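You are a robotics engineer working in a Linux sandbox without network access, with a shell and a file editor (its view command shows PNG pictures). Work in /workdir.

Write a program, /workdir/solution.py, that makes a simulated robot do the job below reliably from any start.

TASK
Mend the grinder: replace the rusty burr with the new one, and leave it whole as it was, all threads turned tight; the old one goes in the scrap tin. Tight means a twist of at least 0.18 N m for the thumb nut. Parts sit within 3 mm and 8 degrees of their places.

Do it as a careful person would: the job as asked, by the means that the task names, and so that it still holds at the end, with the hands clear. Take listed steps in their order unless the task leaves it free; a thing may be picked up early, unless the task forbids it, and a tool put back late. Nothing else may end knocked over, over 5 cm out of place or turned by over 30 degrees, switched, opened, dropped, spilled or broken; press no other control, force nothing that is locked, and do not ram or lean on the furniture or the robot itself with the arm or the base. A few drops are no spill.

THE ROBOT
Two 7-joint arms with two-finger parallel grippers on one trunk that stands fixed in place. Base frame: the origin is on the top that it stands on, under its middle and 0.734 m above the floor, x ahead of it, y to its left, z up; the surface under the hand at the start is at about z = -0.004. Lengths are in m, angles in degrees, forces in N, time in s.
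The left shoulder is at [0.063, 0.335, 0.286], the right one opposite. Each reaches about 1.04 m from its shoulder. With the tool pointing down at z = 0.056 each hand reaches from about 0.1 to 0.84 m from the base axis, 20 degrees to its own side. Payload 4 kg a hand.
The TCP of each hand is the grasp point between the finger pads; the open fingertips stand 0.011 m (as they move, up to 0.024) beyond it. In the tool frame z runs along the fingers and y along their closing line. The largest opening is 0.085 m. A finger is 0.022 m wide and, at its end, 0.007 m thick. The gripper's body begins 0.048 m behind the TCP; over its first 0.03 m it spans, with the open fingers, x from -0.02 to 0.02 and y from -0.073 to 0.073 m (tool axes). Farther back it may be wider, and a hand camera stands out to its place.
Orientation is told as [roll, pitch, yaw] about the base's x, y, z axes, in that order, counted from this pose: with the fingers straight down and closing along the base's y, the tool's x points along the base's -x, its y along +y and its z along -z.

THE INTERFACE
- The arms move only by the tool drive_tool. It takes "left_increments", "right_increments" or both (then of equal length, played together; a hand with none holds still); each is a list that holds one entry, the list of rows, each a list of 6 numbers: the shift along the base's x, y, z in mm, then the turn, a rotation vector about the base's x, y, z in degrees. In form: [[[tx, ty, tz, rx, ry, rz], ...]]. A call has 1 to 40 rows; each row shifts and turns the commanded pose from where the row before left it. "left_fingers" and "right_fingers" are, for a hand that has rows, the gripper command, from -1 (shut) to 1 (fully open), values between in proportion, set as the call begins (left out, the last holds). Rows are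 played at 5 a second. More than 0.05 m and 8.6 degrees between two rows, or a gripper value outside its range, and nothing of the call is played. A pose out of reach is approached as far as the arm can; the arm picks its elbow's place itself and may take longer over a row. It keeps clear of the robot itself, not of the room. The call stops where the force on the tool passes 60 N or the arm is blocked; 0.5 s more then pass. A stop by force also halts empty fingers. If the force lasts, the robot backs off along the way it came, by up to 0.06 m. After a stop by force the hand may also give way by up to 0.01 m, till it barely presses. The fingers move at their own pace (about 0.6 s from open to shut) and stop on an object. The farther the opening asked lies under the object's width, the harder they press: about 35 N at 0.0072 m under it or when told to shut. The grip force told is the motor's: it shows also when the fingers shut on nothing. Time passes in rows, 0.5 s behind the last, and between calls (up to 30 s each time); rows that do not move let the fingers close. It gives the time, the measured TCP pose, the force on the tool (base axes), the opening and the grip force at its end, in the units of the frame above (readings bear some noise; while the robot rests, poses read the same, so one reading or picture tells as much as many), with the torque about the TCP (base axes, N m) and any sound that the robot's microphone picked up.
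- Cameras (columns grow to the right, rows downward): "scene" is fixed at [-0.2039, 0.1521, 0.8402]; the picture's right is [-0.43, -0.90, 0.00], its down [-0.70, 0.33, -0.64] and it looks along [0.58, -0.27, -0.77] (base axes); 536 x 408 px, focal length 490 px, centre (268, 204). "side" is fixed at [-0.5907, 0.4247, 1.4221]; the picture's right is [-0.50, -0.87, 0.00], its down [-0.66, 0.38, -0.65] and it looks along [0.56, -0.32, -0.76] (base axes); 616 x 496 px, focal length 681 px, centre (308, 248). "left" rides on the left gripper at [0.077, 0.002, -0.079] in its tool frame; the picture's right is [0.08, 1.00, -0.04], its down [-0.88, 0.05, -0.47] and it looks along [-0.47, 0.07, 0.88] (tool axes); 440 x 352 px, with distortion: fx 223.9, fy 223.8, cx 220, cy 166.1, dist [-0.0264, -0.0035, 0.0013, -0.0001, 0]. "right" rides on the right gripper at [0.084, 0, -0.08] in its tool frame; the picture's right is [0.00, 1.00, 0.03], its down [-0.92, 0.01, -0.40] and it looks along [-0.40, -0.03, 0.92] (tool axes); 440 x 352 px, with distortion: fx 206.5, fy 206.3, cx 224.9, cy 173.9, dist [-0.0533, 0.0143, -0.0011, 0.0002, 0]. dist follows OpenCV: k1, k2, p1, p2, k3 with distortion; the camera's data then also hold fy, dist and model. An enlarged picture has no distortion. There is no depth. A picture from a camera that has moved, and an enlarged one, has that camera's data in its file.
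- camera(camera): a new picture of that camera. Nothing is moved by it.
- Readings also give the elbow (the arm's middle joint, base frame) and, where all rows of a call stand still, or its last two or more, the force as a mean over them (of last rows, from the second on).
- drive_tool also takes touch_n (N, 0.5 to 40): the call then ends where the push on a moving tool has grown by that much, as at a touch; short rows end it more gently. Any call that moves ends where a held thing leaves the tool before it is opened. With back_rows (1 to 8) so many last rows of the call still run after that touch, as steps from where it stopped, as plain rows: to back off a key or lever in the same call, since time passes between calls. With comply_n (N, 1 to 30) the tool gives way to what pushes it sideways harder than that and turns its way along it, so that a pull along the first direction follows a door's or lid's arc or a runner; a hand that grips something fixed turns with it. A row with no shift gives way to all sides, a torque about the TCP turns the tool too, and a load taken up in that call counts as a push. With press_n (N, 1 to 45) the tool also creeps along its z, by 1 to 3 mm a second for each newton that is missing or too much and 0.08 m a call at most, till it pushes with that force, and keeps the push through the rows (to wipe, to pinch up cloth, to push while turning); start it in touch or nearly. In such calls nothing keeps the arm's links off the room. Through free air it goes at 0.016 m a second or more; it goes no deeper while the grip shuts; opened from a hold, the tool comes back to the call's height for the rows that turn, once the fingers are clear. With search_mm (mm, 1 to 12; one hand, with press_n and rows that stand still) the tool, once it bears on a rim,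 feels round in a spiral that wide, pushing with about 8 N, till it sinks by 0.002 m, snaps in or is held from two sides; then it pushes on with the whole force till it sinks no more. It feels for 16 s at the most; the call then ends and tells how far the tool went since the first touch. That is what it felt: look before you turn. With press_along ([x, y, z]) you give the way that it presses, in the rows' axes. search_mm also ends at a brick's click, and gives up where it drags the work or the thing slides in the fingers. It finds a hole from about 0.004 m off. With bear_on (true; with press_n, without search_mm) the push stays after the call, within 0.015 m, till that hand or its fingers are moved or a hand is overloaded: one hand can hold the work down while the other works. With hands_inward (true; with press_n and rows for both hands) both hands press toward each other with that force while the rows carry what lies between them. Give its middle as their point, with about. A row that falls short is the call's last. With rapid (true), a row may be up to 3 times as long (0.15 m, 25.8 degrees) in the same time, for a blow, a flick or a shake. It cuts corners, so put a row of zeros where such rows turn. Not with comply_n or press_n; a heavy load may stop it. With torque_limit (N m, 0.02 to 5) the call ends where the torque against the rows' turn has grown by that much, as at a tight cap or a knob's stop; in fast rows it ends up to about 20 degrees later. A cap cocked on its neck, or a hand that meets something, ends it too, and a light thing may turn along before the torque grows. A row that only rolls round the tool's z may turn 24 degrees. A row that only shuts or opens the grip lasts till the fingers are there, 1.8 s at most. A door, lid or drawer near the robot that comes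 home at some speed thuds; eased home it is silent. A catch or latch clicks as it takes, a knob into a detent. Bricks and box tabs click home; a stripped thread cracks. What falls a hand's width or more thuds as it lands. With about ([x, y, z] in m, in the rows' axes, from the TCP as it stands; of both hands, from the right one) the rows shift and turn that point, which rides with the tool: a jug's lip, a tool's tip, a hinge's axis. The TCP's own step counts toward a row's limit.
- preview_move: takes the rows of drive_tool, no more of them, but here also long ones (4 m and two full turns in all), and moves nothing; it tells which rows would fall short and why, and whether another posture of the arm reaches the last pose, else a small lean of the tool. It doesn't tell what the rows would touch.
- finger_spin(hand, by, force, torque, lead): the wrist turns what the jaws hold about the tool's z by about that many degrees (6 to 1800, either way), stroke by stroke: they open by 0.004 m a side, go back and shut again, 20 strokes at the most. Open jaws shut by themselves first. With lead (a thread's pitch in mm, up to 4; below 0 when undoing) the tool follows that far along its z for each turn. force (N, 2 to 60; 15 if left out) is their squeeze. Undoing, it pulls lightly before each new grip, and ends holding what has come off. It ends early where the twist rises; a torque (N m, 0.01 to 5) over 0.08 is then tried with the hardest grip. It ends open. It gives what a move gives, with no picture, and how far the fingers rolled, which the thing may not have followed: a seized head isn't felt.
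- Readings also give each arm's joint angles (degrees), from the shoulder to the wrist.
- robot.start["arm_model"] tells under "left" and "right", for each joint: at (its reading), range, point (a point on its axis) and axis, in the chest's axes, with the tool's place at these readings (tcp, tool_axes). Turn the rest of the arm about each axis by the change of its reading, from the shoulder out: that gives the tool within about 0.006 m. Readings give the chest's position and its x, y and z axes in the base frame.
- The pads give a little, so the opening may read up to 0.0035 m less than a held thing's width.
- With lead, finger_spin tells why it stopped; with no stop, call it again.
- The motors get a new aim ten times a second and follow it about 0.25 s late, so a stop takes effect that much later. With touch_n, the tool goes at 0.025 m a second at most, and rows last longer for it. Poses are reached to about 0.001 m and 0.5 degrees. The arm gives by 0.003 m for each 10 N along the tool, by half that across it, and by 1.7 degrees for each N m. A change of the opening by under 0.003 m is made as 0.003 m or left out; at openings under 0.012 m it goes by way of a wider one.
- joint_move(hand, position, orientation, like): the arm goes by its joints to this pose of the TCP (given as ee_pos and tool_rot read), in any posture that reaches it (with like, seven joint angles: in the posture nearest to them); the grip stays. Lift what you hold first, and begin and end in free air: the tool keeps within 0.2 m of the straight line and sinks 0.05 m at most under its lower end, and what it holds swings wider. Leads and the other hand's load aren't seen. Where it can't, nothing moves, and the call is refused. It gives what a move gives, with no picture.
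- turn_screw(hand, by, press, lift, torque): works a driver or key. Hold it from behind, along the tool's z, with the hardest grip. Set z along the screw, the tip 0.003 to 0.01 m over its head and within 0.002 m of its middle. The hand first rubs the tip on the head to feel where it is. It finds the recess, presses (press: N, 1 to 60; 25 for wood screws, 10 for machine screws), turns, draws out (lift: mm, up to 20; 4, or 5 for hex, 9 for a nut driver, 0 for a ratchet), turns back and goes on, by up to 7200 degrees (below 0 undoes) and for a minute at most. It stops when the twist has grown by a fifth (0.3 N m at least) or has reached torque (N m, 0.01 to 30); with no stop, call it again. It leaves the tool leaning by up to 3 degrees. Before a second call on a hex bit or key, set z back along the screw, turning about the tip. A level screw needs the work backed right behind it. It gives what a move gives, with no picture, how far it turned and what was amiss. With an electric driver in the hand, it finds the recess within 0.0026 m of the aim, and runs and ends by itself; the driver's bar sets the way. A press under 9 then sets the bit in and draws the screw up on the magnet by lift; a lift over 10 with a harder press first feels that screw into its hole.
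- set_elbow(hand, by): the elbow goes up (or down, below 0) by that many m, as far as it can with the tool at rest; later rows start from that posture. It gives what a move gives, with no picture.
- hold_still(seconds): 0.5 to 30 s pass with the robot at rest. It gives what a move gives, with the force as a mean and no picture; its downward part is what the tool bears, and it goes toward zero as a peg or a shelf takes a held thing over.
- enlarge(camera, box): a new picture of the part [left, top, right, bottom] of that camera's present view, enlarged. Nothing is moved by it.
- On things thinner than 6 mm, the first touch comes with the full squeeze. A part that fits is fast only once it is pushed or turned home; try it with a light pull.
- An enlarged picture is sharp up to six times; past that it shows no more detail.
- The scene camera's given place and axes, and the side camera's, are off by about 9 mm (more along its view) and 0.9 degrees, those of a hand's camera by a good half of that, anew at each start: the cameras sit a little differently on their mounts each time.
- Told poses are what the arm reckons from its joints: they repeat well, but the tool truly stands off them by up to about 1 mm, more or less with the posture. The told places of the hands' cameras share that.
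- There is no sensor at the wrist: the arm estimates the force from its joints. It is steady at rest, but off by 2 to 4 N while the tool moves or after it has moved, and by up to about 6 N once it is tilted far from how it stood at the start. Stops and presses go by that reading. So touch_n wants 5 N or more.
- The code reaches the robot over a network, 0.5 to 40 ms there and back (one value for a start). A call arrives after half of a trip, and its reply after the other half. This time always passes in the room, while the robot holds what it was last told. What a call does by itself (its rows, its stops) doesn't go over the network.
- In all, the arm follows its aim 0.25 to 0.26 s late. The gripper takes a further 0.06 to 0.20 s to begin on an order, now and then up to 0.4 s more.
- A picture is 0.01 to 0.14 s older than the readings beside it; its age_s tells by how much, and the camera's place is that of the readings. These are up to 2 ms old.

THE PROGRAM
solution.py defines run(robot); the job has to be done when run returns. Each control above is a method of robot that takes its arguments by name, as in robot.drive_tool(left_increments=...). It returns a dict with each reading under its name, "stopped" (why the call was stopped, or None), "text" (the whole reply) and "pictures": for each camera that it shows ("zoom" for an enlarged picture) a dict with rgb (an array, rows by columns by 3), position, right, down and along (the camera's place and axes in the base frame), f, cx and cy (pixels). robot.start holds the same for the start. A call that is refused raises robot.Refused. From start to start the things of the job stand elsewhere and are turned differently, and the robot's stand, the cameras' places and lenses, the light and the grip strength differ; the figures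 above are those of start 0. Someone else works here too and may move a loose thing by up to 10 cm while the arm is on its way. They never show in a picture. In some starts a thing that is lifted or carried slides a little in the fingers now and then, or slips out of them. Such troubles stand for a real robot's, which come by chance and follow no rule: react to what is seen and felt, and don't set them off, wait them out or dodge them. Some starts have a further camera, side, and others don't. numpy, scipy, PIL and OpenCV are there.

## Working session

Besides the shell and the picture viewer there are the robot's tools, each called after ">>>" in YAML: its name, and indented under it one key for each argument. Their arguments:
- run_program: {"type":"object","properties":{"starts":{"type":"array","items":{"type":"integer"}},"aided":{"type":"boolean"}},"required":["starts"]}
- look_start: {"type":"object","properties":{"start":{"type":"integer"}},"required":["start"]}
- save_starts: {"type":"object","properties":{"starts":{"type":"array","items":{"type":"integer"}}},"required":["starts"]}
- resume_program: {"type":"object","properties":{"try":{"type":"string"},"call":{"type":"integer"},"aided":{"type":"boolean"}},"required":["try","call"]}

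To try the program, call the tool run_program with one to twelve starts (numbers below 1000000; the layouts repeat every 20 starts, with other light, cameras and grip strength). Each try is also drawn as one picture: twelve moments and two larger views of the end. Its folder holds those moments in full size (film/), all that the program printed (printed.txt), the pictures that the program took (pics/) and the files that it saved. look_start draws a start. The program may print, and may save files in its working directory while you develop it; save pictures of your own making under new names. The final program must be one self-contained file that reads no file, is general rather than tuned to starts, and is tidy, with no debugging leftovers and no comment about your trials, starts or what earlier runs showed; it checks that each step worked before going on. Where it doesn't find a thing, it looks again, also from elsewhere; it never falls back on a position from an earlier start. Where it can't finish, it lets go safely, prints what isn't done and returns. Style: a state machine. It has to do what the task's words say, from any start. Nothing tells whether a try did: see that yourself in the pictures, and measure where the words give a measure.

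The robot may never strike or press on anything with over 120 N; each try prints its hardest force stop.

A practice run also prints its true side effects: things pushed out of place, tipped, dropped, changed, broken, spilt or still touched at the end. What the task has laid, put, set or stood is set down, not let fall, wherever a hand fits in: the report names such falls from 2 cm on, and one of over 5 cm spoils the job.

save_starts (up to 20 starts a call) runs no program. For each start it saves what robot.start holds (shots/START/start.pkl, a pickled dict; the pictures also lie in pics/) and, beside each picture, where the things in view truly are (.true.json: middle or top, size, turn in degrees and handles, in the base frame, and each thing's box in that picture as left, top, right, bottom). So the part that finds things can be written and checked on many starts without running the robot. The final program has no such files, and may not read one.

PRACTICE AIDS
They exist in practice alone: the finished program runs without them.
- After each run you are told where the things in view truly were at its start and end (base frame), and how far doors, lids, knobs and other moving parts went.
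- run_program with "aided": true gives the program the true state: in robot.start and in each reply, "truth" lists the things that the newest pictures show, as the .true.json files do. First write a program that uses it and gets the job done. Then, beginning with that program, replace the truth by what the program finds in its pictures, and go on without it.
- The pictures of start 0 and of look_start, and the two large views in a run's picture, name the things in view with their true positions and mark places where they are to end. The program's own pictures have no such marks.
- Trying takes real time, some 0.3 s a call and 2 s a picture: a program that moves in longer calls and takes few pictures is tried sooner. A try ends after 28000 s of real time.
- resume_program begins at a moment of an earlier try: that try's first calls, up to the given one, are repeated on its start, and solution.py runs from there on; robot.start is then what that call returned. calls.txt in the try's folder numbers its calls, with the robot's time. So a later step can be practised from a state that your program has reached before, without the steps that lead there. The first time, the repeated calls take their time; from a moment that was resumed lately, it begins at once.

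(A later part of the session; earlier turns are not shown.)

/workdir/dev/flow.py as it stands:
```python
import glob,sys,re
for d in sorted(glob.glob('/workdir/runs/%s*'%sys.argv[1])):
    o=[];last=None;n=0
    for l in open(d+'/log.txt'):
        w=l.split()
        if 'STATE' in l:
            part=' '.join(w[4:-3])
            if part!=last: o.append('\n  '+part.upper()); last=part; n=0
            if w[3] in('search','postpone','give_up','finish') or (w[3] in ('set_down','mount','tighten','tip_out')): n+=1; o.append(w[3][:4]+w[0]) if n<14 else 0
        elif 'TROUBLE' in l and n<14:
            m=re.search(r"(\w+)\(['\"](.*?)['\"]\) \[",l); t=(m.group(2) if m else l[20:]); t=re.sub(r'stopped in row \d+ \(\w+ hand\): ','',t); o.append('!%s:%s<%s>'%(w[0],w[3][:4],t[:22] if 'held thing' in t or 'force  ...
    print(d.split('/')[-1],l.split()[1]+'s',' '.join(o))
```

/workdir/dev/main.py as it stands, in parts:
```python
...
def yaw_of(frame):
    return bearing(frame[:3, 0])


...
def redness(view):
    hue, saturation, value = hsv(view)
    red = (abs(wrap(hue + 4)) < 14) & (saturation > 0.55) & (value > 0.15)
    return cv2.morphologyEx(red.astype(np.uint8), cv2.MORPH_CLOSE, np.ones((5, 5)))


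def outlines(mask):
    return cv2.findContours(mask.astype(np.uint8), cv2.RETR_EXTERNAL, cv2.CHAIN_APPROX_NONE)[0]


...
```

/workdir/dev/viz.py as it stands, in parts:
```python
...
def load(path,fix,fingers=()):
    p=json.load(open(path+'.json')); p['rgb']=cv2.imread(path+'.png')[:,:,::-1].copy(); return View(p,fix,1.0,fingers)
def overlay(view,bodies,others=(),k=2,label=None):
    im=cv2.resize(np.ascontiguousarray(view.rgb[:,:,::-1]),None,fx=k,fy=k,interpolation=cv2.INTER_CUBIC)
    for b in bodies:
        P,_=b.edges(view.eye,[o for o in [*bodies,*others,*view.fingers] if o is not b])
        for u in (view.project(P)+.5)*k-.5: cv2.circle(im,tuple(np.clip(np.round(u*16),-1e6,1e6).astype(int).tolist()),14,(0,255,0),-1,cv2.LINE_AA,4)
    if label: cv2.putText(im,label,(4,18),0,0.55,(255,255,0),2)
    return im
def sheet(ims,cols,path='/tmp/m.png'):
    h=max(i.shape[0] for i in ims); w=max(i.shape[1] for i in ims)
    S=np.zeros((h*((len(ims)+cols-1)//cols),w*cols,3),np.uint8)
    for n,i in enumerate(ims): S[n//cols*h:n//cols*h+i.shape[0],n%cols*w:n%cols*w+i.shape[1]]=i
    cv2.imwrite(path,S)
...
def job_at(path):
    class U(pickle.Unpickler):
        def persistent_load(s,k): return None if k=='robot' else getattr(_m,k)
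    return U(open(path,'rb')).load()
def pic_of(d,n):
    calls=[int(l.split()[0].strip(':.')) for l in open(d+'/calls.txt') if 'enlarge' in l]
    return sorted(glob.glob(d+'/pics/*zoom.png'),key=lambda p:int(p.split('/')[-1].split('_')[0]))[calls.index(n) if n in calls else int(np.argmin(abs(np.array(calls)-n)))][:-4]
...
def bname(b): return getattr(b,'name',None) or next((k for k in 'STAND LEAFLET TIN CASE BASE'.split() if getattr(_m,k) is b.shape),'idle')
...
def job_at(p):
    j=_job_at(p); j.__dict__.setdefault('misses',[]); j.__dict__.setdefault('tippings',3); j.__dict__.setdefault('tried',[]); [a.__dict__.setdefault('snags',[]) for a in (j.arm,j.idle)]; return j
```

```bash
cd /workdir; cat src/10_shapes.py src/20_vision.py src/25_find.py
```

```text
# ---------------------------------------------------------------- shapes (given in mm)

class Lathe:
    """A solid of revolution, from its closed (radius, height) outline.  rings number the corners
    that show as edges, sides the stretches whose silhouettes do."""

    def __init__(self, outline, rings, sides, x=0.0):
        self.outline = np.array(outline, float) * MM
        self.rings, self.sides, self.centre = rings, sides, X * x * MM

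    @cached_property
    def mask(self):
        cells = np.round(self.outline / (0.1 * MM)).astype(np.int32) + 8
        mask = cv2.fillPoly(np.zeros(cells.max(0)[::-1] + 8, np.uint8), [cells], 1)
        mask[:, :8] = mask[:, 8:9]
        return cv2.erode(mask, np.ones((7, 7), np.uint8)) > 0

    def holds(self, points):
        points = points - self.centre
        cells = (np.stack([points[..., 2], norm(points[..., :2])], -1) / (0.1 * MM)).astype(int) + 8
        cells = np.clip(cells, 0, np.array(self.mask.shape) - 1)
        return self.mask[cells[..., 0], cells[..., 1]]

    def distance(self, points):
        """From the cylinder round it."""
        points = points - self.centre
        (_, low), (radius, high) = self.outline.min(0), self.outline.max(0)
        return box_distance(np.stack([norm(points[..., :2]), points[..., 2]], -1), [-radius, low], [radius, high])

    @cached_property
    def pieces(self):
        """The corners of the convex pieces that make up its silhouette."""
        out = np.array([turn(Z, yaw)[:, 0] for yaw in np.arange(0, 360, 22.5)])
        rings = [self.centre + radius * out + height * Z for radius, height in self.outline]
        return np.concatenate([rings, np.roll(rings, 1, 0)], 1)

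    def corners(self):
        return self.pieces[:, :16].reshape(-1, 3)

    def edges(self, eye, step):
        for radius, height in self.outline[self.rings]:
            angle = np.linspace(0, 2 * np.pi, max(16, int(2 * np.pi * radius / step)), endpoint=False)
            out = np.c_[np.cos(angle), np.sin(angle), 0 * angle]
            yield self.centre + radius * out + height * Z, np.cross(Z, out)
        eye = eye - self.centre
        for side in self.sides:
            (r0, z0), (r1, z1) = self.outline[side:side + 2]
            cosine = (r0 + (r1 - r0) * (eye[2] - z0) / (z1 - z0)) / max(norm(eye[:2]), 1e-9)
            for sign in (-1, 1) if abs(cosine) < 0.95 else ():
                out = turn(Z, bearing(eye) + sign * np.degrees(np.arccos(cosine)))[:, 0]
                yield line(self.centre + r0 * out + z0 * Z, self.centre + r1 * out + z1 * Z, step)


class Bar:
    """A box from corner low to corner high, leant about x and turned about z."""

    def __init__(self, low, high, yaw=0.0, lean=0.0):
        self.low, self.high, self.axes = np.array(low) * MM, np.array(high) * MM, turn(Z, yaw) @ turn(X, lean)
        self.pieces = [self.corners()]

    def holds(self, points):
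        points = points @ self.axes
        return np.all((points > self.low + 0.3 * MM) & (points < self.high - 0.3 * MM), -1)

    def distance(self, points):
        return box_distance(points @ self.axes, self.low, self.high)

    def corners(self):
        return grid(*zip(self.low, self.high)) @ self.axes.T

    def edges(self, eye, step):
        for y, z in itertools.product(*zip(self.low[1:], self.high[1:])):
            yield line(self.axes @ [self.low[0], y, z], self.axes @ [self.high[0], y, z], step)


def box_distance(points, low, high):
    beyond = np.maximum(low - points, points - high)
    return norm(np.maximum(beyond, 0)) + np.minimum(beyond.max(-1), 0)


def line(a, b, step):
    count = max(2, int(norm(b - a) / step))
    return a + np.outer((np.arange(count) + 0.5) / count, b - a), np.tile(unit(b - a), (count, 1))


NUT = [Lathe([(3, 0), (8.6, 0), (8.6, 3), (12.5, 4.2), (12.5, 15), (11.4, 16), (5, 18.5), (0, 18.5), (0, 14), (3, 14)],
             [0, 1, 3, 4], [1, 3, 5])]
CRANK = [Lathe([(0, 0), (10.1, 0), (10.1, 11), (0, 11)], [1, 2], [1]),
         Lathe([(0, 3.5), (5.3, 3.5), (6.2, 9), (11, 13.5), (11, 25.5), (9.3, 28), (4.5, 31), (0, 31)],
               [3, 4], [2, 3, 5], x=80),
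         Bar((8, -6.85, 0), (85, 6.85, 3.5)), *(Bar((-3.5, -3.5, 11), (3.5, 3.5, 11), yaw) for yaw in (0, 90))]
SPOKES = [Bar((10, -2.6, 47), (34, 2.6, 51), yaw) for yaw in (90, 210, 330)]
HOPPER = [Lathe([(21.2, 0), (24.8, 0), (24.8, 24), (43.35, 56), (40.3, 56), (21.2, 24)], [0, 1, 3, 4], [1, 2]),
          Lathe([(5.2, 42), (9.6, 42), (9.6, 80), (5.2, 80)], [2, 3], [1]), *SPOKES]
BURR = [Lathe([(5.2, 0), (17.3, 0), (17.3, 8), (10.8, 20.3), (8.6, 21), (8.6, 37.7), (8, 38.5), (5.2, 38.5)],
              [0, 1, 2, 3, 5, 7], [2, 4])]
BASE = [Lathe([(25.5, 85), (29.7, 85), (29.7, 92.5), (25.5, 92.5)], [1, 2, 3], []),
        Lathe([(0, 85), (4.6, 85), (4.6, 165), (3, 165), (3, 177), (3, 187), (2, 188.3), (0, 188.3)], [6], [1, 4])]
CASE = [Bar((-65, -65, 0), (65, 65, 10)), Bar((-58, -58, 10), (58, 58, 85))]
TIN = [Bar((-58, -44, 0), (58, 44, 1)), *(Bar((-58, 40, 0), (58, 44, 27), yaw) for yaw in (0, 180)),
       *(Bar((54, -44, 0), (58, 44, 27), yaw) for yaw in (0, 180))]
LEAFLET = [Bar((-210, 0, 0), (210, 4, 305), lean=-29.8), Bar((-210, 0, 0), (210, 193, 4)),
           Bar((-190, 60, 0), (190, 193, 110)), Bar((-190, 110, 110), (190, 170, 200))]
STAND = [Lathe([(0, 0), (51, 0), (51, 30), (0, 30)], [], []), Bar((-100, -34, 20), (72, 29, 115)),
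         Bar((-40, -65, 100), (40, 25, 900), yaw=90, lean=-14),
         *(Bar((10, y - 50, 0), (110, y + 50, 200)) for y in (-330, 330))]
# ---------------------------------------------------------------- vision

LIKELY = 0.43  # the share of a part's edges that shows that it is where it is expected
DISTINCT = 0.15  # the least contrast in colour that a part has with what is round it
SURE = 0.9  # the sum of the two that shows a part anywhere


class Body:
    """A shape at a pose and a scale."""

    def __init__(self, shape, frame, scale=1.0):
        self.shape, self.frame, self.scale = shape, frame, scale

    def local(self, points):
        return carry(inverse(self.frame), points) / self.scale

    def holds(self, points):
        points = self.local(points)
        return np.any([solid.holds(points) for solid in self.shape], 0)

    def distance(self, points):
        points = self.local(points)
        return np.min([solid.distance(points) for solid in self.shape], 0) * self.scale

    def corners(self):
        return carry(self.frame, np.vstack([solid.corners() for solid in self.shape]) * self.scale)

    @property
    def at(self):
        return self.frame[:3, 3]

    @property
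    def middle(self):
        corners = self.corners()
        return (corners.min(0) + corners.max(0)) / 2

    @property
    def radius(self):
        return norm(self.corners() - self.middle).max()

    @property
    def bottom(self):
        return self.corners()[:, 2].min()

    @property
    def top(self):
        return self.corners()[:, 2].max()

    def moved(self, frame):
        return Body(self.shape, frame, self.scale)

    def resting(self, axes):
        """The pose with these axes in which the body rests on the origin."""
        body = self.moved(pose(axes=axes))
        return pose(-np.r_[body.middle[:2], body.bottom], axes)

    def edges(self, eye, others=(), step=1.2 * MM):
        """The points and directions of the edges that an eye sees past the other bodies."""
        found = [edge for solid in self.shape for edge in solid.edges(self.local(eye), step)]
        points = carry(self.frame, np.vstack([edge[0] for edge in found]) * self.scale)
        along = np.vstack([edge[1] for edge in found]) @ self.frame[:3, :3].T
        for body in (self, *others):
            rays = points[:, None] + unit(eye - points)[:, None] * np.geomspace(0.6 * MM, 0.1, 50)[:, None]
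            seen = ~body.holds(rays).any(1)
            points, along = points[seen], along[seen]
        return points, along


class View:
    """An undistorted picture.  It shares with its camera fix, the mount's correction (a shift,
    then a turn in rad), and white, the colour cast."""

    def __init__(self, picture, fix, white=1.0, fingers=()):
        self.rgb, self.f = picture["rgb"], picture["f"]
        self.fix, self.white, self.fingers = fix, white, list(fingers)
        self.centre = np.array([picture["cx"], picture["cy"]]) - 0.5
        self.size = np.array(self.rgb.shape[1::-1])
        self.told = pose(picture["position"], np.array([picture[k] for k in ("right", "down", "along")]).T)

    @property
    def frame(self):
        return self.told @ pose(self.fix[:3], Rotation.from_rotvec(-self.fix[3:]).as_matrix())

    @property
    def eye(self):
        return self.frame[:3, 3]

    def project(self, points):
        points = carry(inverse(self.frame), points)
        return points[..., :2] / np.maximum(points[..., 2:], 1e-3) * self.f + self.centre

    def onto(self, pixels, height):
        """Where the pixels' rays meet a level plane."""
        flat = (np.asarray(pixels, float) - self.centre) / self.f
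        rays = np.concatenate([flat, np.ones_like(flat[..., :1])], -1) @ self.frame[:3, :3].T
        return self.eye + rays * (height - self.eye[2]) / np.minimum(rays[..., 2:], -1e-3)

    def shows(self, pixels, border=2):
        return np.all((pixels >= border) & (pixels < self.size - 1 - border), -1)

    def normals(self, points, along):
        return unit(self.project(points + 1e-4 * along) - self.project(points))[:, ::-1] * [1, -1]

    def sample(self, image, points):
        """The image's values where the points are seen, and which of them are in the picture."""
        pixels = self.project(points)
        u, v = np.moveaxis(np.clip(np.round(pixels), 0, self.size - 1).astype(int), -1, 0)
        return image[v, u], self.shows(pixels)

    def covered(self, bodies):
        """The mask of the pixels that these bodies take up."""
        mask = np.zeros(self.rgb.shape[:2], np.uint8)
        for body in bodies:
            for piece in (piece for solid in body.shape for piece in solid.pieces):
                corners = carry(body.frame, piece * body.scale)
                pixels = np.clip(self.project(corners), -20000, 20000).round().astype(np.int32)
                if np.all((corners - self.eye) @ self.frame[:3, 2] > 0.01):
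                    cv2.fillConvexPoly(mask, cv2.convexHull(pixels), 1)
        return mask

    def free_of(self, bodies):
        """Which pixels lie well outside these bodies and the fingers."""
        return cv2.dilate(self.covered([*bodies, *self.fingers]), np.ones((9, 9))) == 0

    @property
    def colours(self):
        return cv2.blur((self.rgb / self.white).astype(np.float32), (3, 3))

    @cached_property
    def smooth(self):
        return cv2.GaussianBlur(np.sqrt((self.rgb.astype(np.float32) + 10) * 245), (0, 0), 0.9)

    @cached_property
    def slopes(self):
        dx, dy = (cv2.Sobel(self.smooth, cv2.CV_32F, *order) for order in ((1, 0), (0, 1)))
        channel = np.hypot(dx, dy).argmax(2)[..., None]
        return [np.take_along_axis(slope, channel, 2)[..., 0] for slope in (dx, dy)]

    @cached_property
    def grain(self):
        """The slope, in grey levels a pixel, that grain and wood figure reach."""
        return max(1.2, 2.5 * np.percentile(np.hypot(*self.slopes), 35) / 8)

    @cached_property
    def edge_distance(self):
        """For each of eight directions, the pixels' distance from the nearest such edge."""
        dx, dy = self.slopes
        edge = cv2.Canny(dx.astype(np.int16), dy.astype(np.int16), 8 * self.grain, 16 * self.grain,
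                         L2gradient=True) > 0
        angle = np.degrees(np.arctan2(dy, dx))
        return np.array([cv2.distanceTransform((~edge | (abs(wrap(angle - 22.5 * k, 180)) > 22)).astype(np.uint8),
                                               cv2.DIST_L2, 3) for k in range(8)])

    def match(self, body, shifts, slack, others=(), step=2.5 * MM):
        """How well the body's edges lie on the picture's, from 0 to 1, for each shift."""
        points, along = body.edges(self.eye, [*others, *self.fingers], step)
        if len(points) < 8:
            return np.zeros(len(shifts))
        normals = self.normals(points, along)
        kind = np.round(bearing(normals.T) / 22.5).astype(int) % 8
        slack = max(1.8, slack * self.f / norm(body.frame[:3, 3] - self.eye))
        scores = []
        for some in np.array_split(shifts, len(shifts) // 4000 + 1):
            pixels = self.project(points + some[:, None])
            u, v = np.clip(np.round(pixels), 0, self.size - 1).astype(int).transpose(2, 0, 1)
            near = np.maximum(0, 1 - self.edge_distance[kind, v, u] / slack)
            scores.append((near * self.shows(pixels)).mean(1))
        return np.concatenate(scores)

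    def edge_offsets(self, pixels, normals, reach):
        """The distance along each normal to the best edge, and whether there is one."""
        steps = span(reach + 1, 0.5)
        u, v = (pixels[:, None] + steps[:, None] * normals[:, None]).astype(np.float32).transpose(2, 0, 1)
        dx, dy = (cv2.remap(slope, u, v, cv2.INTER_CUBIC) / 8 for slope in self.slopes)
        across = abs(dx * normals[:, :1] + dy * normals[:, 1:])
        before, here, after = across[:, :-2], across[:, 1:-1], across[:, 2:]
        peak = (here >= before) & (here > after) & (here > self.grain) & (here > 0.8 * np.hypot(dx, dy)[:, 1:-1])
        worth = peak * np.sqrt(here) * np.exp(-(steps[1:-1] / reach) ** 2)
        best = np.arange(len(pixels)), worth.argmax(1)
        fine = 0.25 * (after - before)[best] / np.maximum((2 * here - before - after)[best], 1e-6)
        return steps[1:-1][best[1]] + fine, peak[best] & self.shows(pixels)

    def slide(self, body, half, others=(), ways=(X, Y), rounds=6):
        """Shift the body along these ways to where its edges match best; give how well they do."""
        step = max(half / 7, 0.5 * MM)
        for _ in range(rounds):
            shifts = grid(*[span(half, step)] * len(ways)) @ np.array(ways)
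            scores = self.match(body, shifts, max(1.5 * step, MM), others)
            body.frame = shifted(body.frame, shifts[scores.argmax()])
            if step < 0.7 * MM:
                break
            half, step = 2 * step, max(step / 2.5, 0.5 * MM)
        return scores.max()

    def best_of(self, bodies, half, others=(), ways=(X, Y)):
        """The one of the bodies that slides to the best match."""
        if len(bodies) > 15 and half > 0.01:
            bodies, half = sorted(bodies, key=lambda body: -self.slide(body, half, (), ways, 1))[:6], half / 3
        return max(bodies, key=lambda body: self.slide(body, half, others, ways))

    def fit(self, body, shifts, turns=(), others=()):
        """Fit the body closely to the picture's edges; give the share of its edges that are there.

        It may move along the vectors shifts and turn about the vectors turns, by about their lengths.
        """
        freedom = np.array([[*v, 0, 0, 0] for v in shifts] + [[0, 0, 0, *np.radians(v)] for v in turns]).T
        total, share = np.zeros(freedom.shape[1]), 0.0
        blur = max(1.2, 0.35 * MM * self.f / norm(body.middle - self.eye))
        for reach in blur * np.array([4.5, 3, 3, 2, 1.6, 1.6]):
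            points, along = body.edges(self.eye, [*others, *self.fingers])
            if len(points) < 12:
                return 0.0
            normals, pixels = self.normals(points, along), self.project(points)
            gaps, found = self.edge_offsets(pixels, normals, reach)
            seen, middle = carry(inverse(self.frame), points), points.mean(0)
            pull = np.c_[normals, -(normals * seen[:, :2]).sum(1) / seen[:, 2]] * self.f / seen[:, 2:]
            pull = pull @ self.frame[:3, :3].T
            rows, gaps = np.c_[pull, np.cross(points - middle, pull)][found] @ freedom, gaps[found]
            step = np.zeros_like(total)
            for _ in range(5):
                weighted = rows.T / (1 + ((gaps - rows @ step) / (0.35 * reach)) ** 2) / blur ** 2
                step = np.linalg.solve(weighted @ rows + np.eye(len(step)), weighted @ gaps - total)
            total += step
            change = freedom @ step
            body.frame = shifted(turned(body.frame, np.degrees(change[3:]), middle), change[:3])
            share = (abs(gaps - rows @ step) < blur).sum() / max(self.shows(pixels).sum(), 0.7 * len(points))
        return share

    def tip_about(self, body, others):
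        """The body, tipped and turned step by step for as long as clearly more of its edges are then seen."""
        share = self.fit(body, np.eye(3) * MM, (), others)
        while True:
            twists, found = np.array([9 * X, 9 * Y, 20 * body.frame[:3, 2]]), []
            for twist in (0 * Z, *twists, *-twists):
                trial = body.moved(turned(body.frame, twist, body.middle))
                self.slide(trial, 0.005, others, (X, Y, 0.6 * Z))
                found.append((self.fit(trial, np.eye(3) * 0.002, np.eye(3) * 4, others), trial))
            better, trial = max(found, key=lambda entry: entry[0])
            if better < share + 0.07:
                return body, share
            body, share = trial, better


def calibrate(views, body, point, sized):
    """Correct a hand camera's mount so that all its views agree on where the body is.

    point is the best seen point of the body, in its own frame.  With sized, the body's scale
    and height are known.  Gives the views' remaining disagreement.
    """
    fix = views[0].fix
    guess = np.r_[carry(body.frame, point * body.scale), body.scale, np.zeros(6)]
    doubt = np.r_[0.1, 0.1, (0.5 * MM, 0.001) if sized else (0.02, 0.05), [6 * MM] * 3, [0.01] * 3]

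    def misses(x):
        fix[:] = x[4:]
        seen = np.array([sight for _, sight in sights])
        gaps = seen - np.array([carry(inverse(view.frame), x[:3]) for view, _ in sights]) / x[3]
        depths = unit(seen) * (unit(seen) * gaps).sum(1, keepdims=True)
        return gaps - depths * (1 - body.radius / norm(seen))[:, None]

    for half in (0.025, 0.007, 0.001):
        sights = []
        for view in views:
            seen = body.moved(body.frame)
            view.slide(seen, half, ways=(*view.frame[:3, :2].T, unit(body.middle - view.eye)))
            if view.fit(seen, np.eye(3) * 0.01, np.eye(3) * (half > 0.01)) > LIKELY:
                sights.append((view, carry(inverse(view.frame) @ seen.frame, point * body.scale) / body.scale))
        if len(sights) < max(3, len(views) - 1):
            return np.inf
        best = least_squares(lambda x: np.r_[misses(x).ravel() / (0.12 * MM), (x - guess) / doubt], guess,
                             x_scale=MM, loss="soft_l1", f_scale=2).x
        worst = norm(misses(best)).max()
        body.scale = best[3]
        body.frame = shifted(body.frame, best[:3] - carry(body.frame, point * body.scale))
    return worst
# ---------------------------------------------------------------- colours

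TINTS = (40, 40, 10)
STEEL = [value * (1 - warmth * np.array([0, 0.4, 0.7]))
         for value, warmth in grid(range(40, 256, 4), np.linspace(0, 0.4, 21))]


def white_of(views):
    """The colour that white has in one camera's pictures."""
    pixels = np.vstack([view.rgb[::3, ::3].reshape(-1, 3) for view in views]).astype(float)
    white = pixels[pixels.min(1) >= np.percentile(pixels.min(1), 96)].mean(0)
    return white / white.max()


def hsv(view):
    return cv2.split(cv2.cvtColor(view.colours / 255, cv2.COLOR_RGB2HSV))


def redness(view):
    hue, saturation, value = hsv(view)
    red = (abs(wrap(hue + 4)) < 14) & (saturation > 0.55) & (value > 0.15)
    return cv2.morphologyEx(red.astype(np.uint8), cv2.MORPH_CLOSE, np.ones((5, 5)))


def outlines(mask):
    return cv2.findContours(mask.astype(np.uint8), cv2.RETR_EXTERNAL, cv2.CHAIN_APPROX_NONE)[0]


def find_leaflet(views, table):
    """The leaflet: its panel looks white from everywhere, and the space just round it does not."""
    masks = []
    for view in views:
        _, saturation, value = hsv(view)
        paper = ((saturation < 0.2) & (value > 0.4)).astype(np.uint8)
        paper = cv2.morphologyEx(paper, cv2.MORPH_CLOSE, np.ones((7, 7)))
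        masks.append(cv2.drawContours(paper, outlines(paper), -1, 1, cv2.FILLED))
    cell, reach = 6 * MM, 1.2
    ticks = span(reach, cell)

    def whiteness(height):
        votes = [view.sample(mask, grid(ticks, ticks, [table + height])) for view, mask in zip(views, masks)]
        yes, seen = sum(white * shown for white, shown in votes), sum(shown * 1 for _, shown in votes)
        layer = np.clip((yes - 2.0 * (seen - yes)) / np.maximum(seen, 2), -1, 1).reshape(len(ticks), -1)
        return cv2.GaussianBlur(layer, (0, 0), 1.3)

    inner, ends = np.linspace(-0.195, 0.195, 7), np.array([-0.228, 0.228])
    probes = [(height, across, 0.572 * height, weight) for height in (0.015, 0.09, 0.17, 0.25)
              for across, weight in ((inner, 1 / 56), (ends, -1 / 32))]
    probes += [(0.015, inner, -0.02, -1 / 56), (0.28, inner, 0.16, -1 / 56)]
    layers = {height: whiteness(height) for height in {probe[0] for probe in probes}}

    def best(places):
        score, (x, y, yaw) = np.zeros(len(places)), places.T
        cos, sin = np.cos(np.radians(yaw)), np.sin(np.radians(yaw))
        for height, across, back, weight in probes:
            for side in across:
                i, j = (np.clip(np.round((v + reach) / cell), 0, len(ticks) - 1).astype(int)
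                        for v in (x + side * cos - back * sin, y + side * sin + back * cos))
                score += weight * layers[height][i, j]
        return places[score.argmax()], score.max()

    place, _ = best(grid(0.3 + span(0.6, 0.015), span(0.7, 0.015), np.arange(0, 360, 5)))
    place, score = best(place + grid(span(0.015, 0.003), span(0.015, 0.003), span(5, 1)))
    return Body(LEAFLET, upright([*place[:2], table], place[2])) if score > 0.48 else None


def find_tin(views, table):
    """The red patch that is most like a tin in size and outline."""
    found = []
    for view in views:
        for outline in outlines(redness(view)):
            rim = view.onto(outline[:, 0], table + 0.02)[:, :2].astype(np.float32)
            middle, (a, b), yaw = cv2.minAreaRect(rim)
            if 0.085 < max(a, b) < 0.16 and 0.06 < min(a, b) < 0.125:
                slant = norm(view.eye[:2] - middle) / (view.eye[2] - table)
                merit = cv2.contourArea(rim) / (a * b) - 0.15 * slant - 0.2 * (not view.shows(outline[:, 0]).all())
                found.append((merit, Body(TIN, upright([*middle, table], yaw + 90 * (b > a)))))
    merit, tin = max(found, key=lambda entry: entry[0], default=(0, None))
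    return tin if merit > 0.4 else None


def tints(rgb):
    """Each colour's cell among TINTS, which count steps of redness, yellowness and brightness."""
    red, green, blue = np.moveaxis(np.sqrt(rgb + 4), -1, 0)
    total = red + green + blue
    levels = 0.25 + 2.5 * (red - green) / total, 0.25 + 2.5 * (green - blue) / total, total / 50
    return np.ravel_multi_index([(level * n).astype(int) for level, n in zip(levels, TINTS)], TINTS, mode="clip")


def palette(rgb):
    """The share that each tint has among some colours."""
    counts = np.bincount(tints(rgb).ravel(), minlength=np.prod(TINTS)).reshape(TINTS)
    return gaussian_filter(counts / max(counts.sum(), 1), 0.8).ravel()


def contrast(likeness, outline, free):
    """By how much the likeness is greater in an outline than just round it.  Only free pixels count."""
    wide = int(np.sqrt(outline.sum()) / 6) * 2 + 5
    inside = free & (outline > 0)
    band = free & (cv2.dilate(outline, np.ones((wide, wide))) > cv2.dilate(outline, np.ones((3, 3))))
    enough = min(inside.sum(), band.sum()) > 0.2 * outline.sum()
    return likeness[inside].mean() - likeness[band].mean() if enough else 0.0


def hot_spots(view, heat, height, radius, count):
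    """The places at that height where a patch of that radius stands out most in heat, a map of the view."""
    size = np.clip(radius * view.f / (view.eye[2] - height), 3, 80)
    heat = cv2.GaussianBlur(heat.astype(np.float32), (0, 0), 0.6 * size, borderType=cv2.BORDER_CONSTANT)
    heat -= cv2.blur(heat, (int(5 * size),) * 2)
    v, u = np.nonzero((heat == cv2.dilate(heat, np.ones((int(size) | 1,) * 2))) & (heat > 0.025))
    spots = view.onto(np.c_[u, v][np.argsort(-heat[v, u])], height)
    return list(spots[norm(spots[:, :2] - [0.3, 0]) < 0.7][:count])
```

```bash
cd /workdir/dev; python flow.py 034 2>&1 | head -60; cat lg.sh; cat viz.py; ls ../runs/034_start116 | head -30; cat hooks.py
```

```text
034_start1000 825s 
  THUMB NUT set_134 
  CRANK set_150 
  HOPPER set_166 
  RUSTY BURR set_213 
  NEW BURR moun248 
  HOPPER moun274 
  CRANK moun312 
  THUMB NUT moun334 tigh427 
   fini435
034_start1001 810s 
  THUMB NUT set_124 
  CRANK set_141 
  HOPPER set_157 
  RUSTY BURR set_203 
  NEW BURR !243:appr<the hand did not follow> moun263 
  HOPPER moun288 
  CRANK moun306 
  THUMB NUT moun328 tigh413 
   fini430
034_start1002 684s 
  THUMB NUT set_122 
  CRANK set_138 
  HOPPER set_154 
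  RUSTY BURR set_170 
  NEW BURR moun196 
  HOPPER moun227 
  CRANK moun245 
  THUMB NUT moun263 tigh360 
   fini368
034_start1003 836s 
  THUMB NUT set_144 
  CRANK set_160 
  HOPPER set_176 
  RUSTY BURR set_196 
  NEW BURR moun218 !219:moun<the held thing left th> sear222 moun271 
  HOPPER moun302 
  CRANK moun320 
  THUMB NUT moun338 tigh435 
   fini443
034_start110 649s 
  THUMB NUT set_126 
  CRANK set_142 
  HOPPER set_158 
  RUSTY BURR set_174 
  NEW BURR moun192 
  HOPPER moun210 
  CRANK moun228 
  THUMB NUT moun254 tigh347 
   fini358
034_start112 706s 
  THUMB NUT set_123 
  CRANK set_150 
  HOPPER set_166 
  RUSTY BURR set_182 
  NEW BURR moun206 
  HOPPER sear221 moun244 
  CRANK moun262 
  THUMB NUT moun284 tigh360 
   fini374
#!/bin/bash
awk -v a=$2 -v b=$3 '$1>=a && $1<=b' /workdir/runs/$1/log.txt | sed -E "s/ +/ /g; s/\[ /[/g; s/ \]/]/g; s/,//g; s/ q \[[^]]*\]//; s/stopped in //; s/\((left|right) hand\): //; s/the force on the tool changed.*/TOUCH/; s/'//g; s/(left|right)_fingers/f/; s/\. drive//" | cut -c1-${4:-150}
import sys; sys.path.insert(0,'/workdir/dev')
from main import *
import json,pickle,glob
np.set_printoptions(precision=2,suppress=True,linewidth=200)
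def load(path,fix,fingers=()):
    p=json.load(open(path+'.json')); p['rgb']=cv2.imread(path+'.png')[:,:,::-1].copy(); return View(p,fix,1.0,fingers)
def overlay(view,bodies,others=(),k=2,label=None):
    im=cv2.resize(np.ascontiguousarray(view.rgb[:,:,::-1]),None,fx=k,fy=k,interpolation=cv2.INTER_CUBIC)
    for b in bodies:
        P,_=b.edges(view.eye,[o for o in [*bodies,*others,*view.fingers] if o is not b])
        for u in (view.project(P)+.5)*k-.5: cv2.circle(im,tuple(np.clip(np.round(u*16),-1e6,1e6).astype(int).tolist()),14,(0,255,0),-1,cv2.LINE_AA,4)
    if label: cv2.putText(im,label,(4,18),0,0.55,(255,255,0),2)
    return im
def sheet(ims,cols,path='/tmp/m.png'):
    h=max(i.shape[0] for i in ims); w=max(i.shape[1] for i in ims)
    S=np.zeros((h*((len(ims)+cols-1)//cols),w*cols,3),np.uint8)
    for n,i in enumerate(ims): S[n//cols*h:n//cols*h+i.shape[0],n%cols*w:n%cols*w+i.shape[1]]=i
    cv2.imwrite(path,S)
import main as _m
def job_at(path):
    class U(pickle.Unpickler):
        def persistent_load(s,k): return None if k=='robot' else getattr(_m,k)
    return U(open(path,'rb')).load()
def pic_of(d,n):
    calls=[int(l.split()[0].strip(':.')) for l in open(d+'/calls.txt') if 'enlarge' in l]
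    return sorted(glob.glob(d+'/pics/*zoom.png'),key=lambda p:int(p.split('/')[-1].split('_')[0]))[calls.index(n) if n in calls else int(np.argmin(abs(np.array(calls)-n)))][:-4]
SH={'thumb nut':'NUT','grinder crank':'CRANK','brass hopper':'HOPPER','burr':'BURR','grinder base':'BASE'}
def fit_at(run,n):
    d='/workdir/runs/'+run; r=pickle.load(open(d+'/fits/%03d.pkl'%n,'rb'))
    return load(pic_of(d,n),r['fix'],[Body(fingers(r['opening']),r['tool'])]),Body(getattr(_m,SH[r['name']]),r['frame'],r['scale']),r
Bar.pieces=cached_property(lambda s:[s.corners()]); Bar.pieces.__set_name__(Bar,"pieces")
def upd(j):
    j.visited=[]
    j.known[0]=Limb(STAND,pose())
    for p,q in zip(j.parts,grinder_parts()):
        for k,v in q.__dict__.items(): p.__dict__.setdefault(k,v)
        p.lies=q.lies; p.__class__=type(q)
    return j
def bname(b): return getattr(b,'name',None) or next((k for k in 'STAND LEAFLET TIN CASE BASE'.split() if getattr(_m,k) is b.shape),'idle')
_job_at=job_at
def job_at(p):
    j=_job_at(p); j.__dict__.setdefault('misses',[]); j.__dict__.setdefault('tippings',3); j.__dict__.setdefault('tried',[]); [a.__dict__.setdefault('snags',[]) for a in (j.arm,j.idle)]; return j
calls.txt
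film
film.png
fits
log.txt
pics
printed.txt
solution.py
state
# ======== development hooks (not part of the final program)
import time as _time, pickle as _pickle, traceback as _tb, os as _os
np.set_printoptions(precision=1, suppress=True, linewidth=250)
_LOG=open('log.txt','w'); _T={}; _K={}; _N=[0]; _t=[0.0]; _JOB=[None]
_os.makedirs('fits',exist_ok=True); _os.makedirs('state',exist_ok=True)
def _log(*a): print('%3d %5.0f'%(_N[0],_t[0]),*a,file=_LOG,flush=True)
class _Robot:
    def __init__(s,r): s.r=r; s.start=r.start; s.Refused=r.Refused; s.upd(r.start)
    def upd(s,o):
        for t in o.get('truth') or []: _T[t['name']]=dict(t,n=_N[0])
    def __getattr__(s,name):
        def call(**kw):
            _N[0]+=1
            try: o=getattr(s.r,name)(**kw)
            except s.Refused as e: _log('REFUSED',name,str(e)[:150]); raise
            s.upd(o); _t[0]=o.get('time',_t[0])
            if name not in ('enlarge','camera','preview_move'):
                h=kw.get('hand') or ('left' if 'left_increments' in kw else 'right')
                extra=[x for x in o['text'].split('\n') if not x.startswith(('time','left_','right_','chest','left joints','right joints'))]
                opts={k:(round(v,2) if isinstance(v,float) else v) for k,v in kw.items() if 'increments' not in k and k not in('hand','like','position','orientation')}
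                _log('   .',name[:5],h[0],len(kw.get(h+'_increments',[[]])[0]),opts or '',np.array(o[h+'_ee_pos'])*1000,o[h+'_tool_rot'],'F',o[h+'_contact_force'],'Mz',o[h+'_ft_torque'][2],'w %.1f'%(o[h+'_gripper_width']*1000),o[h+'_finger_force'],'q',np.array(o[h+'_joint angles']).astype(int),extra or '')
                if 'heard' in o['text']: _log('HEARD',extra)
            return o
        return call
_NAMES={id(NUT):['thumb nut'],id(CRANK):['grinder crank'],id(HOPPER):['brass hopper'],id(BURR):['burr','rusty burr'],id(BASE):['grinder base']}
_fit=View.fit
def _fit2(self,body,shifts,turns=(),others=()):
    import inspect
    share=_fit(self,body,shifts,turns,others); who=inspect.stack()[1].function
    if who=='calibrate': return share
    c=body.moved(pose()).corners(); mid=(c.min(0)+c.max(0))/2
    if body.shape is BASE: mid[2]=c.max(0)[2]/2
    mid=carry(body.frame,mid); names=_NAMES.get(id(body.shape),['?']); ts=[_T[n] for n in names if n in _T]; tr=''
    if ts:
        t=min(ts,key=lambda t:norm(mid-t['centre'])); tr='ERR %s yaw %.0f tilt(true) %s%s'%((mid-t['centre'])*1000,wrap(yaw_of(body.frame)-t['yaw']),t['tilt'],'' if t['n']==_N[0] else ' stale')
        if body.shape is NUT: tr+=' nutyaw %s'%t['yaw']
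    _log('fit',who,names[0],'%.2f'%share,body.at*1000,'yaw %.1f tilt %.1f'%(yaw_of(body.frame),tilt_of(body.frame)),tr)
    im=np.ascontiguousarray(self.rgb[:,:,::-1]).copy()
    P,_=body.edges(self.eye,[*others,*self.fingers])
    for u in self.project(P): cv2.circle(im,tuple(np.clip(np.round(u*16),-1e6,1e6).astype(int).tolist()),10,(0,255,0),-1,cv2.LINE_AA,4)
    cv2.putText(im,'%d %s %.2f'%(_N[0],who,share),(4,16),0,.5,(255,255,0),1); _K[_N[0]]=k=_K.get(_N[0],-1)+1; tag='%03d'%_N[0]+('_%d'%k if k else ''); cv2.imwrite('fits/%s.jpg'%tag,im)
    _pickle.dump(dict(frame=body.frame,scale=body.scale,name=names[0],fix=self.fix.copy(),tool=_JOB[0].arm.tool,opening=_JOB[0].arm.opening,who=who,truth=dict(_T)),open('fits/%s.pkl'%tag,'wb'))
    return share
View.fit=_fit2
_cal=calibrate
def calibrate(views,body,point,sized):
    w=_cal(views,body,point,sized); _log('CAL',len(views),'worst %.2f'%(w*1000),'fix',views[0].fix[:3]*1000,np.degrees(views[0].fix[3:]),'at',body.at*1000,'s %.4f'%body.scale); return w
_SHAPES=dict(NUT=NUT,CRANK=CRANK,HOPPER=HOPPER,BURR=BURR,BASE=BASE,CASE=CASE,TIN=TIN,LEAFLET=LEAFLET,STAND=STAND)
class _P(_pickle.Pickler):
    def persistent_id(s,o):
        if isinstance(o,_Robot): return 'robot'
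        for k,v in _SHAPES.items():
            if o is v: return k
        if isinstance(o,type) and o.__name__ in ('Job','Crank','Limb','Grasp','Arm','Part','Body','View','Bar','Lathe'): return o.__name__
def _wrap_state(name):
    f=getattr(Job,name)
    def g(self,*a):
        if len(self.steps)!=_STEP[0]: _STEP[:]=len(self.steps),_N[0]
        if _N[0]-_STEP[1]>450+130*(_STEP[0] in (8,1)) and name!='give_up': self.setbacks=99
        _log('STATE',name,self.steps[0][0].name if self.steps else '',self.arm.side,'cpu %.0f'%_time.process_time())
        v,self.views=self.views,[]; _P(open('state/%03d_%s.pkl'%(_N[0],name),'wb')).dump(self); self.views=v
        try: return f(self,*a)
        except Exception as e: _log('TROUBLE',name,repr(e),[(x.name,x.lineno) for x in _tb.extract_tb(e.__traceback__)][1:]); raise
    setattr(Job,name,g)
for _n in 'start survey measure approach search grip unscrew lift set_down mount screw_on tighten check recover finish give_up postpone start_thread tip_out'.split():
    if hasattr(Job,_n): _wrap_state(_n)
_MODE=open('/workdir/dev/mode.txt').read().split(); _rng=np.random.default_rng(); _dropped=set()
_travel=Bench.travel
_WHEN=[m for m in _MODE if m.isdigit()]
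for _m in _MODE:
    if _m.startswith('pick'): _WHEN=list(_rng.choice(_WHEN,int(_m[4:]),replace=False))
class _Cap(BaseException): pass
_STEP=[8,0]
def _travel2(self,goal):
    if 'drop' in _MODE and self.held and len(self.steps) not in _dropped and str(len(self.steps)) in _WHEN:
        _dropped.add(len(self.steps)); arm=self.arm; path=arm.route(arm.aim,goal,self.obstacles(),self.load())
        if 'low' in _MODE:
            f=self.reach_free_spot(False); g=shifted(f@self.grasp.tool,Z*.06); _travel(self,g)
            ax=g[:3,0] if self.held is self.crank else g[:3,1]; a=_rng.uniform(50,62)*(1 if self.held.pitch==0 else -1)
            arm.follow(straight(arm.aim,turned(g,ax*a,g[:3,3])))
        elif 'hop' in _MODE:
            a=_rng.uniform(0,360); arm.follow(straight(arm.aim,shifted(arm.aim,turn(Z,a)[:,0]*_rng.uniform(.02,.03))))
        else:
            arm.follow(path[:_rng.integers(1,min(len(path),12))]); arm.follow(straight(arm.aim,turned(arm.aim,np.r_[_rng.normal(size=2)*7,0],arm.aim[:3,3])))
        arm.jaws(.06); arm.jaws(0); raise Trouble('TEST DROP')
    _travel(self,goal)
Bench.travel=_travel2
_next=Job.next_step
def _next2(self):
    s=_next(self)
    return None if 'end%d'%len(self.steps) in _MODE else s
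Job.next_step=_next2
def run(robot):
    r=_Robot(robot); t0=_time.time(); res='/workdir/dev/resume.txt'
    if 'arm_model' not in robot.start or robot.start.get('time',1)>0.5:
        path=open(res).read().strip()
        class U(_pickle.Unpickler):
            def persistent_load(s,k): return r if k=='robot' else globals()[k]
        job=U(open(path,'rb')).load(); n,name=_os.path.basename(path)[:-4].split('_',1); _N[0]=int(n); job.start=getattr(job,name); job.known[0]=Limb(STAND,pose()); job.visited=[]; job.setbacks=job.effort=0
    else: job=Job(r)
    _JOB[0]=job
    if 'start' in job.__dict__:
        first=job.__dict__.pop('start'); Job.start=lambda self:first
    import builtins; globals()["print"]=lambda *a,**k: builtins.print(*a,**k) if k or a[0]!="Setback:" else None
    job.run(); _log('END real %.0f'%(_time.time()-t0))
```

```bash
cd /workdir/dev; bash lg.sh 034_start116 250 290 170; python - <<'E'
from viz import *
d='/workdir/runs/034_start116'
j=job_at(d+'/state/257_set_down.pkl')
print(j.tin.at,yaw_of(j.tin.frame),j.base.at,j.arm.side,j.arm.white,j.idle.white,[ (bname(b),b.at) for b in j.known])
import pickle
for f in sorted(glob.glob(d+'/fits/*.pkl'))[::12]:
    t=pickle.load(open(f,'rb'))['truth']; k=[n for n in t if 'tin' in n][0]; print(f[-9:],t[k]['centre'],t[k]['yaw'],t[k]['n'])
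calls=[int(l.split()[0].strip(':.')) for l in open(d+'/calls.txt') if 'enlarge' in l]
ims=[]
for n in [c for c in calls if 257<c<283]:
    v=load(pic_of(d,n),j.arm.fix); v.white=j.arm.white
    im=overlay(v,[j.tin],k=1,label=str(n)); 
    cs=outlines(redness(v)); cv2.drawContours(im,cs,-1,(255,0,0),1); ims.append(im)
sheet(ims,4)
E
```

```text
250 492  l 7 [176.4 -75.7 206.4] [0.0 30.1 30.1] F [-1.8 -3.0 1.0] Mz 0.04 w 31.5 0.0 
251 492 fit sight grinder base 0.93 [168.6 -81.5 -6.2] yaw -127.2 tilt 0.0 ERR [-0.4 0.5 -0.4] yaw -1 tilt(true) 0
252 492 fit sight burr 0.57 [168.8 -81.2 76.1] yaw 0.0 tilt 0.0 ERR [-0.2 -0.2 -0.1] yaw 126 tilt(true) 0
252 492 STATE grip rusty burr left cpu 66
253 493  l 3 [176. -77.4 206.5] [0.0 30.1 30.1] F [0.9 -1.7 -1.6] Mz -0.03 w 31.5 0.0 
254 497  l 5 {touch_n: 9} [175. -77.2 124.7] [0.1 30.1 29.8] F [-1.1 -1.7 1.1] Mz 0.14 w 31.5 0.0 
255 498  l 1 {f: -1.0} [175.1 -77.4 124.2] [0.1 30.1 29.6] F [0.5 -1.3 -0.8] Mz 0.14 w 16.8 38.5 
255 498 STATE lift rusty burr left cpu 66
256 504  l 10 {touch_n: 10} [174.9 -77.4 240.9] [0.1 30.1 29.6] F [-1.5 -2.6 -4.7] Mz 0.03 w 16.8 38.8 
257 504 fit sight_in_hand burr 0.70 [168.1 -81.7 194.2] yaw -0.0 tilt 0.5 ERR [-0.8 -0.6 1.] yaw 125 tilt(true) 0
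257 504 fit sight_in_hand burr 0.70 [168.1 -81.7 194.2] yaw -0.0 tilt 0.5 ERR [-0.8 -0.6 1.] yaw 125 tilt(true) 0
257 504 STATE set_down rusty burr left cpu 67
258 506  l 7 [178.1 -55.7 241.5] [0.1 29.6 29.7] F [-2.6 -1.3 -2.9] Mz 0.26 w 16.8 38.9 
259 508  l 7 [226.9 -171.7 241.6] [0.1 29.6 29.6] F [-2.3 -0.9 -1.0] Mz 0.29 w 16.8 38.6 
260 510  l 6 [261.3 -253.3 241.5] [0.1 29.6 29.6] F [-0.8 -0.3 -0.5] Mz 0.31 w 16.8 39.0 
261 512  l 6 [261.4 -253.7 121.7] [0.1 29.6 29.6] F [-1.7 -1.4 -1.5] Mz 0.16 w 16.8 38.6 
263 517  l 23 [179.3 -266.3 233.9] [0.0 4.9 160.9] F [1.1 -0.3 -1.7] Mz 0.05 w 16.5 39.0 
266 520  l 8 [174.7 -243. 383.9] [0.2 5.2 147.5] F [-0.9 -2.1 -1.6] Mz 0.16 w 16.5 38.5 
267 522  l 8 [163.4 -186.1 384.] [0.0 4.9 106.0] F [-1.2 -3.0 -0.3] Mz 0.01 w 16.5 38.3 
268 524  l 8 [159.4 -169.1 383.5] [0.1 5.1 64.4] F [-1.7 -0.2 -0.6] Mz 0.12 w 16.5 39.3 
269 526  l 7 [164.5 -192.9 383.6] [0.1 5.1 29.6] F [0.3 1.0 -1.0] Mz 0.11 w 16.5 38.6 
270 528  l 7 [174.9 -243.1 383.7] [0.0 4.9 -4.8] F [-0.3 1.3 -0.7] Mz 0.16 w 16.5 38.8 
271 530  l 7 [179.3 -266.3 293.9] [-0.2 5.0 -18.7] F [-0.6 0.6 -1.7] Mz 0.2 w 16.5 38.6 
274 532  l 8 [173.5 -236.2 383.9] [0.1 4.8 2.0] F [-0.3 -3.2 -0.6] Mz 0.05 w 16.5 39.3 
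275 534  l 7 [164.9 -193.8 383.6] [0.0 4.8 37.4] F [-0.5 -3.1 -1.4] Mz 0.13 w 16.5 38.9 
276 536  l 7 [160.8 -170.2 383.6] [0.3 5.0 72.1] F [-1.4 -2.8 -0.5] Mz 0.0 w 16.5 38.2 
277 538  l 7 [160.9 -172.9 383.7] [0.0 5.0 107.3] F [-1.0 -0.6 -2.1] Mz 0.22 w 16.5 38.6 
278 540  l 7 [165.8 -201.3 383.7] [0.0 5.0 142.1] F [-0.7 0.0 -0.8] Mz -0.07 w 16.5 38.3 
279 542  l 7 [175.6 -245.8 383.6] [0.1 5.1 177.3] F [-2.7 -1.1 -1.0] Mz 0.0 w 16.5 38.1 
280 544  l 7 [178.9 -266.6 293.6] [0.0 5.1 -168.6] F [-0.8 0.1 -1.0] Mz 0.05 w 16.5 38.9 
282 544 TROUBLE set_down Trouble(the scrap tin is not to be seen) [(set_down 1709)]
282 544 STATE recover rusty burr left cpu 68
283 544  l 2 [179. -266.6 293.7] [0.0 5.1 -168.6] F [-0.9 0.0 -1.1] Mz 0.05 w 16.5 38.7 
283 544 STATE lift rusty burr left cpu 68
284 546  l 3 {touch_n: 10} [179. -266.6 293.7] [0.0 5.1 -168.6] F [-0.9 -0.1 -1.1] Mz 0.06 w 16.5 38.2 
285 546 fit sight_in_hand burr 0.85 [167.3 -268.7 247.1] yaw 159.9 tilt 22.0 ERR [-0.7 0.7 0.4] yaw 129 tilt(true) 22
285 546 fit sight_in_hand burr 0.83 [167.1 -268.7 246.6] yaw 160.0 tilt 21.8 ERR [-1. 0.6 -0.] yaw 129 tilt(true) 22
285 546 STATE set_down rusty burr left cpu 68
286 552  l 25 [254.6 -233.5 123.8] [0.0 27.2 44.6] F [0.0 -2.7 -0.2] Mz -0.04 w 16.5 38.3 
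288 556  l 21 [179. -265.8 234.4] [0.0 5.1 161.4] F [-0.1 -0.5 -1.9] Mz 0.16 w 16.5 38.8 
[ 0.18 -0.27 -0.01] 104.46333408355713 [ 0.17 -0.08 -0.01] left [1.   0.97 0.97] [1.   0.98 0.99] [('STAND', array([0., 0., 0.])), ('LEAFLET', array([ 0.4 ,  0.05, -0.01])), ('TIN', array([ 0.18, -0.27, -0.01])), ('BASE', array([ 0.17, -0.08, -0.01])), ('CASE', array([ 0.17, -0.08, -0.01])), ('thumb nut', array([ 0.27,  0.06, -0.01])), ('crank', array([ 0.04,  0.18, -0.01])), ('hopper', array([ 0.33,  0.18, -0.01])), ('rusty burr', array([ 0.17, -0.08,  0.08])), ('new burr', array([ 0.2 ,  0.17, -0.01]))]
s/062.pkl [0.186, -0.269, 0.008] -74.0 62
150_1.pkl [0.186, -0.269, 0.008] -74.0 150
159_5.pkl [0.186, -0.269, 0.008] -74.0 150
69_19.pkl [0.186, -0.269, 0.008] -74.0 169
169_3.pkl [0.186, -0.269, 0.008] -74.0 169
s/194.pkl [0.186, -0.269, 0.008] -74.0 185
s/285.pkl [0.186, -0.269, 0.008] -74.0 285
s/472.pkl [0.186, -0.269, 0.008] -74.0 472
485_1.pkl [0.186, -0.269, 0.008] -74.0 485
85_20.pkl [0.186, -0.269, 0.008] -74.0 485
485_7.pkl [0.186, -0.269, 0.008] -74.0 485
s/533.pkl [0.186, -0.269, 0.008] -74.0 533
```

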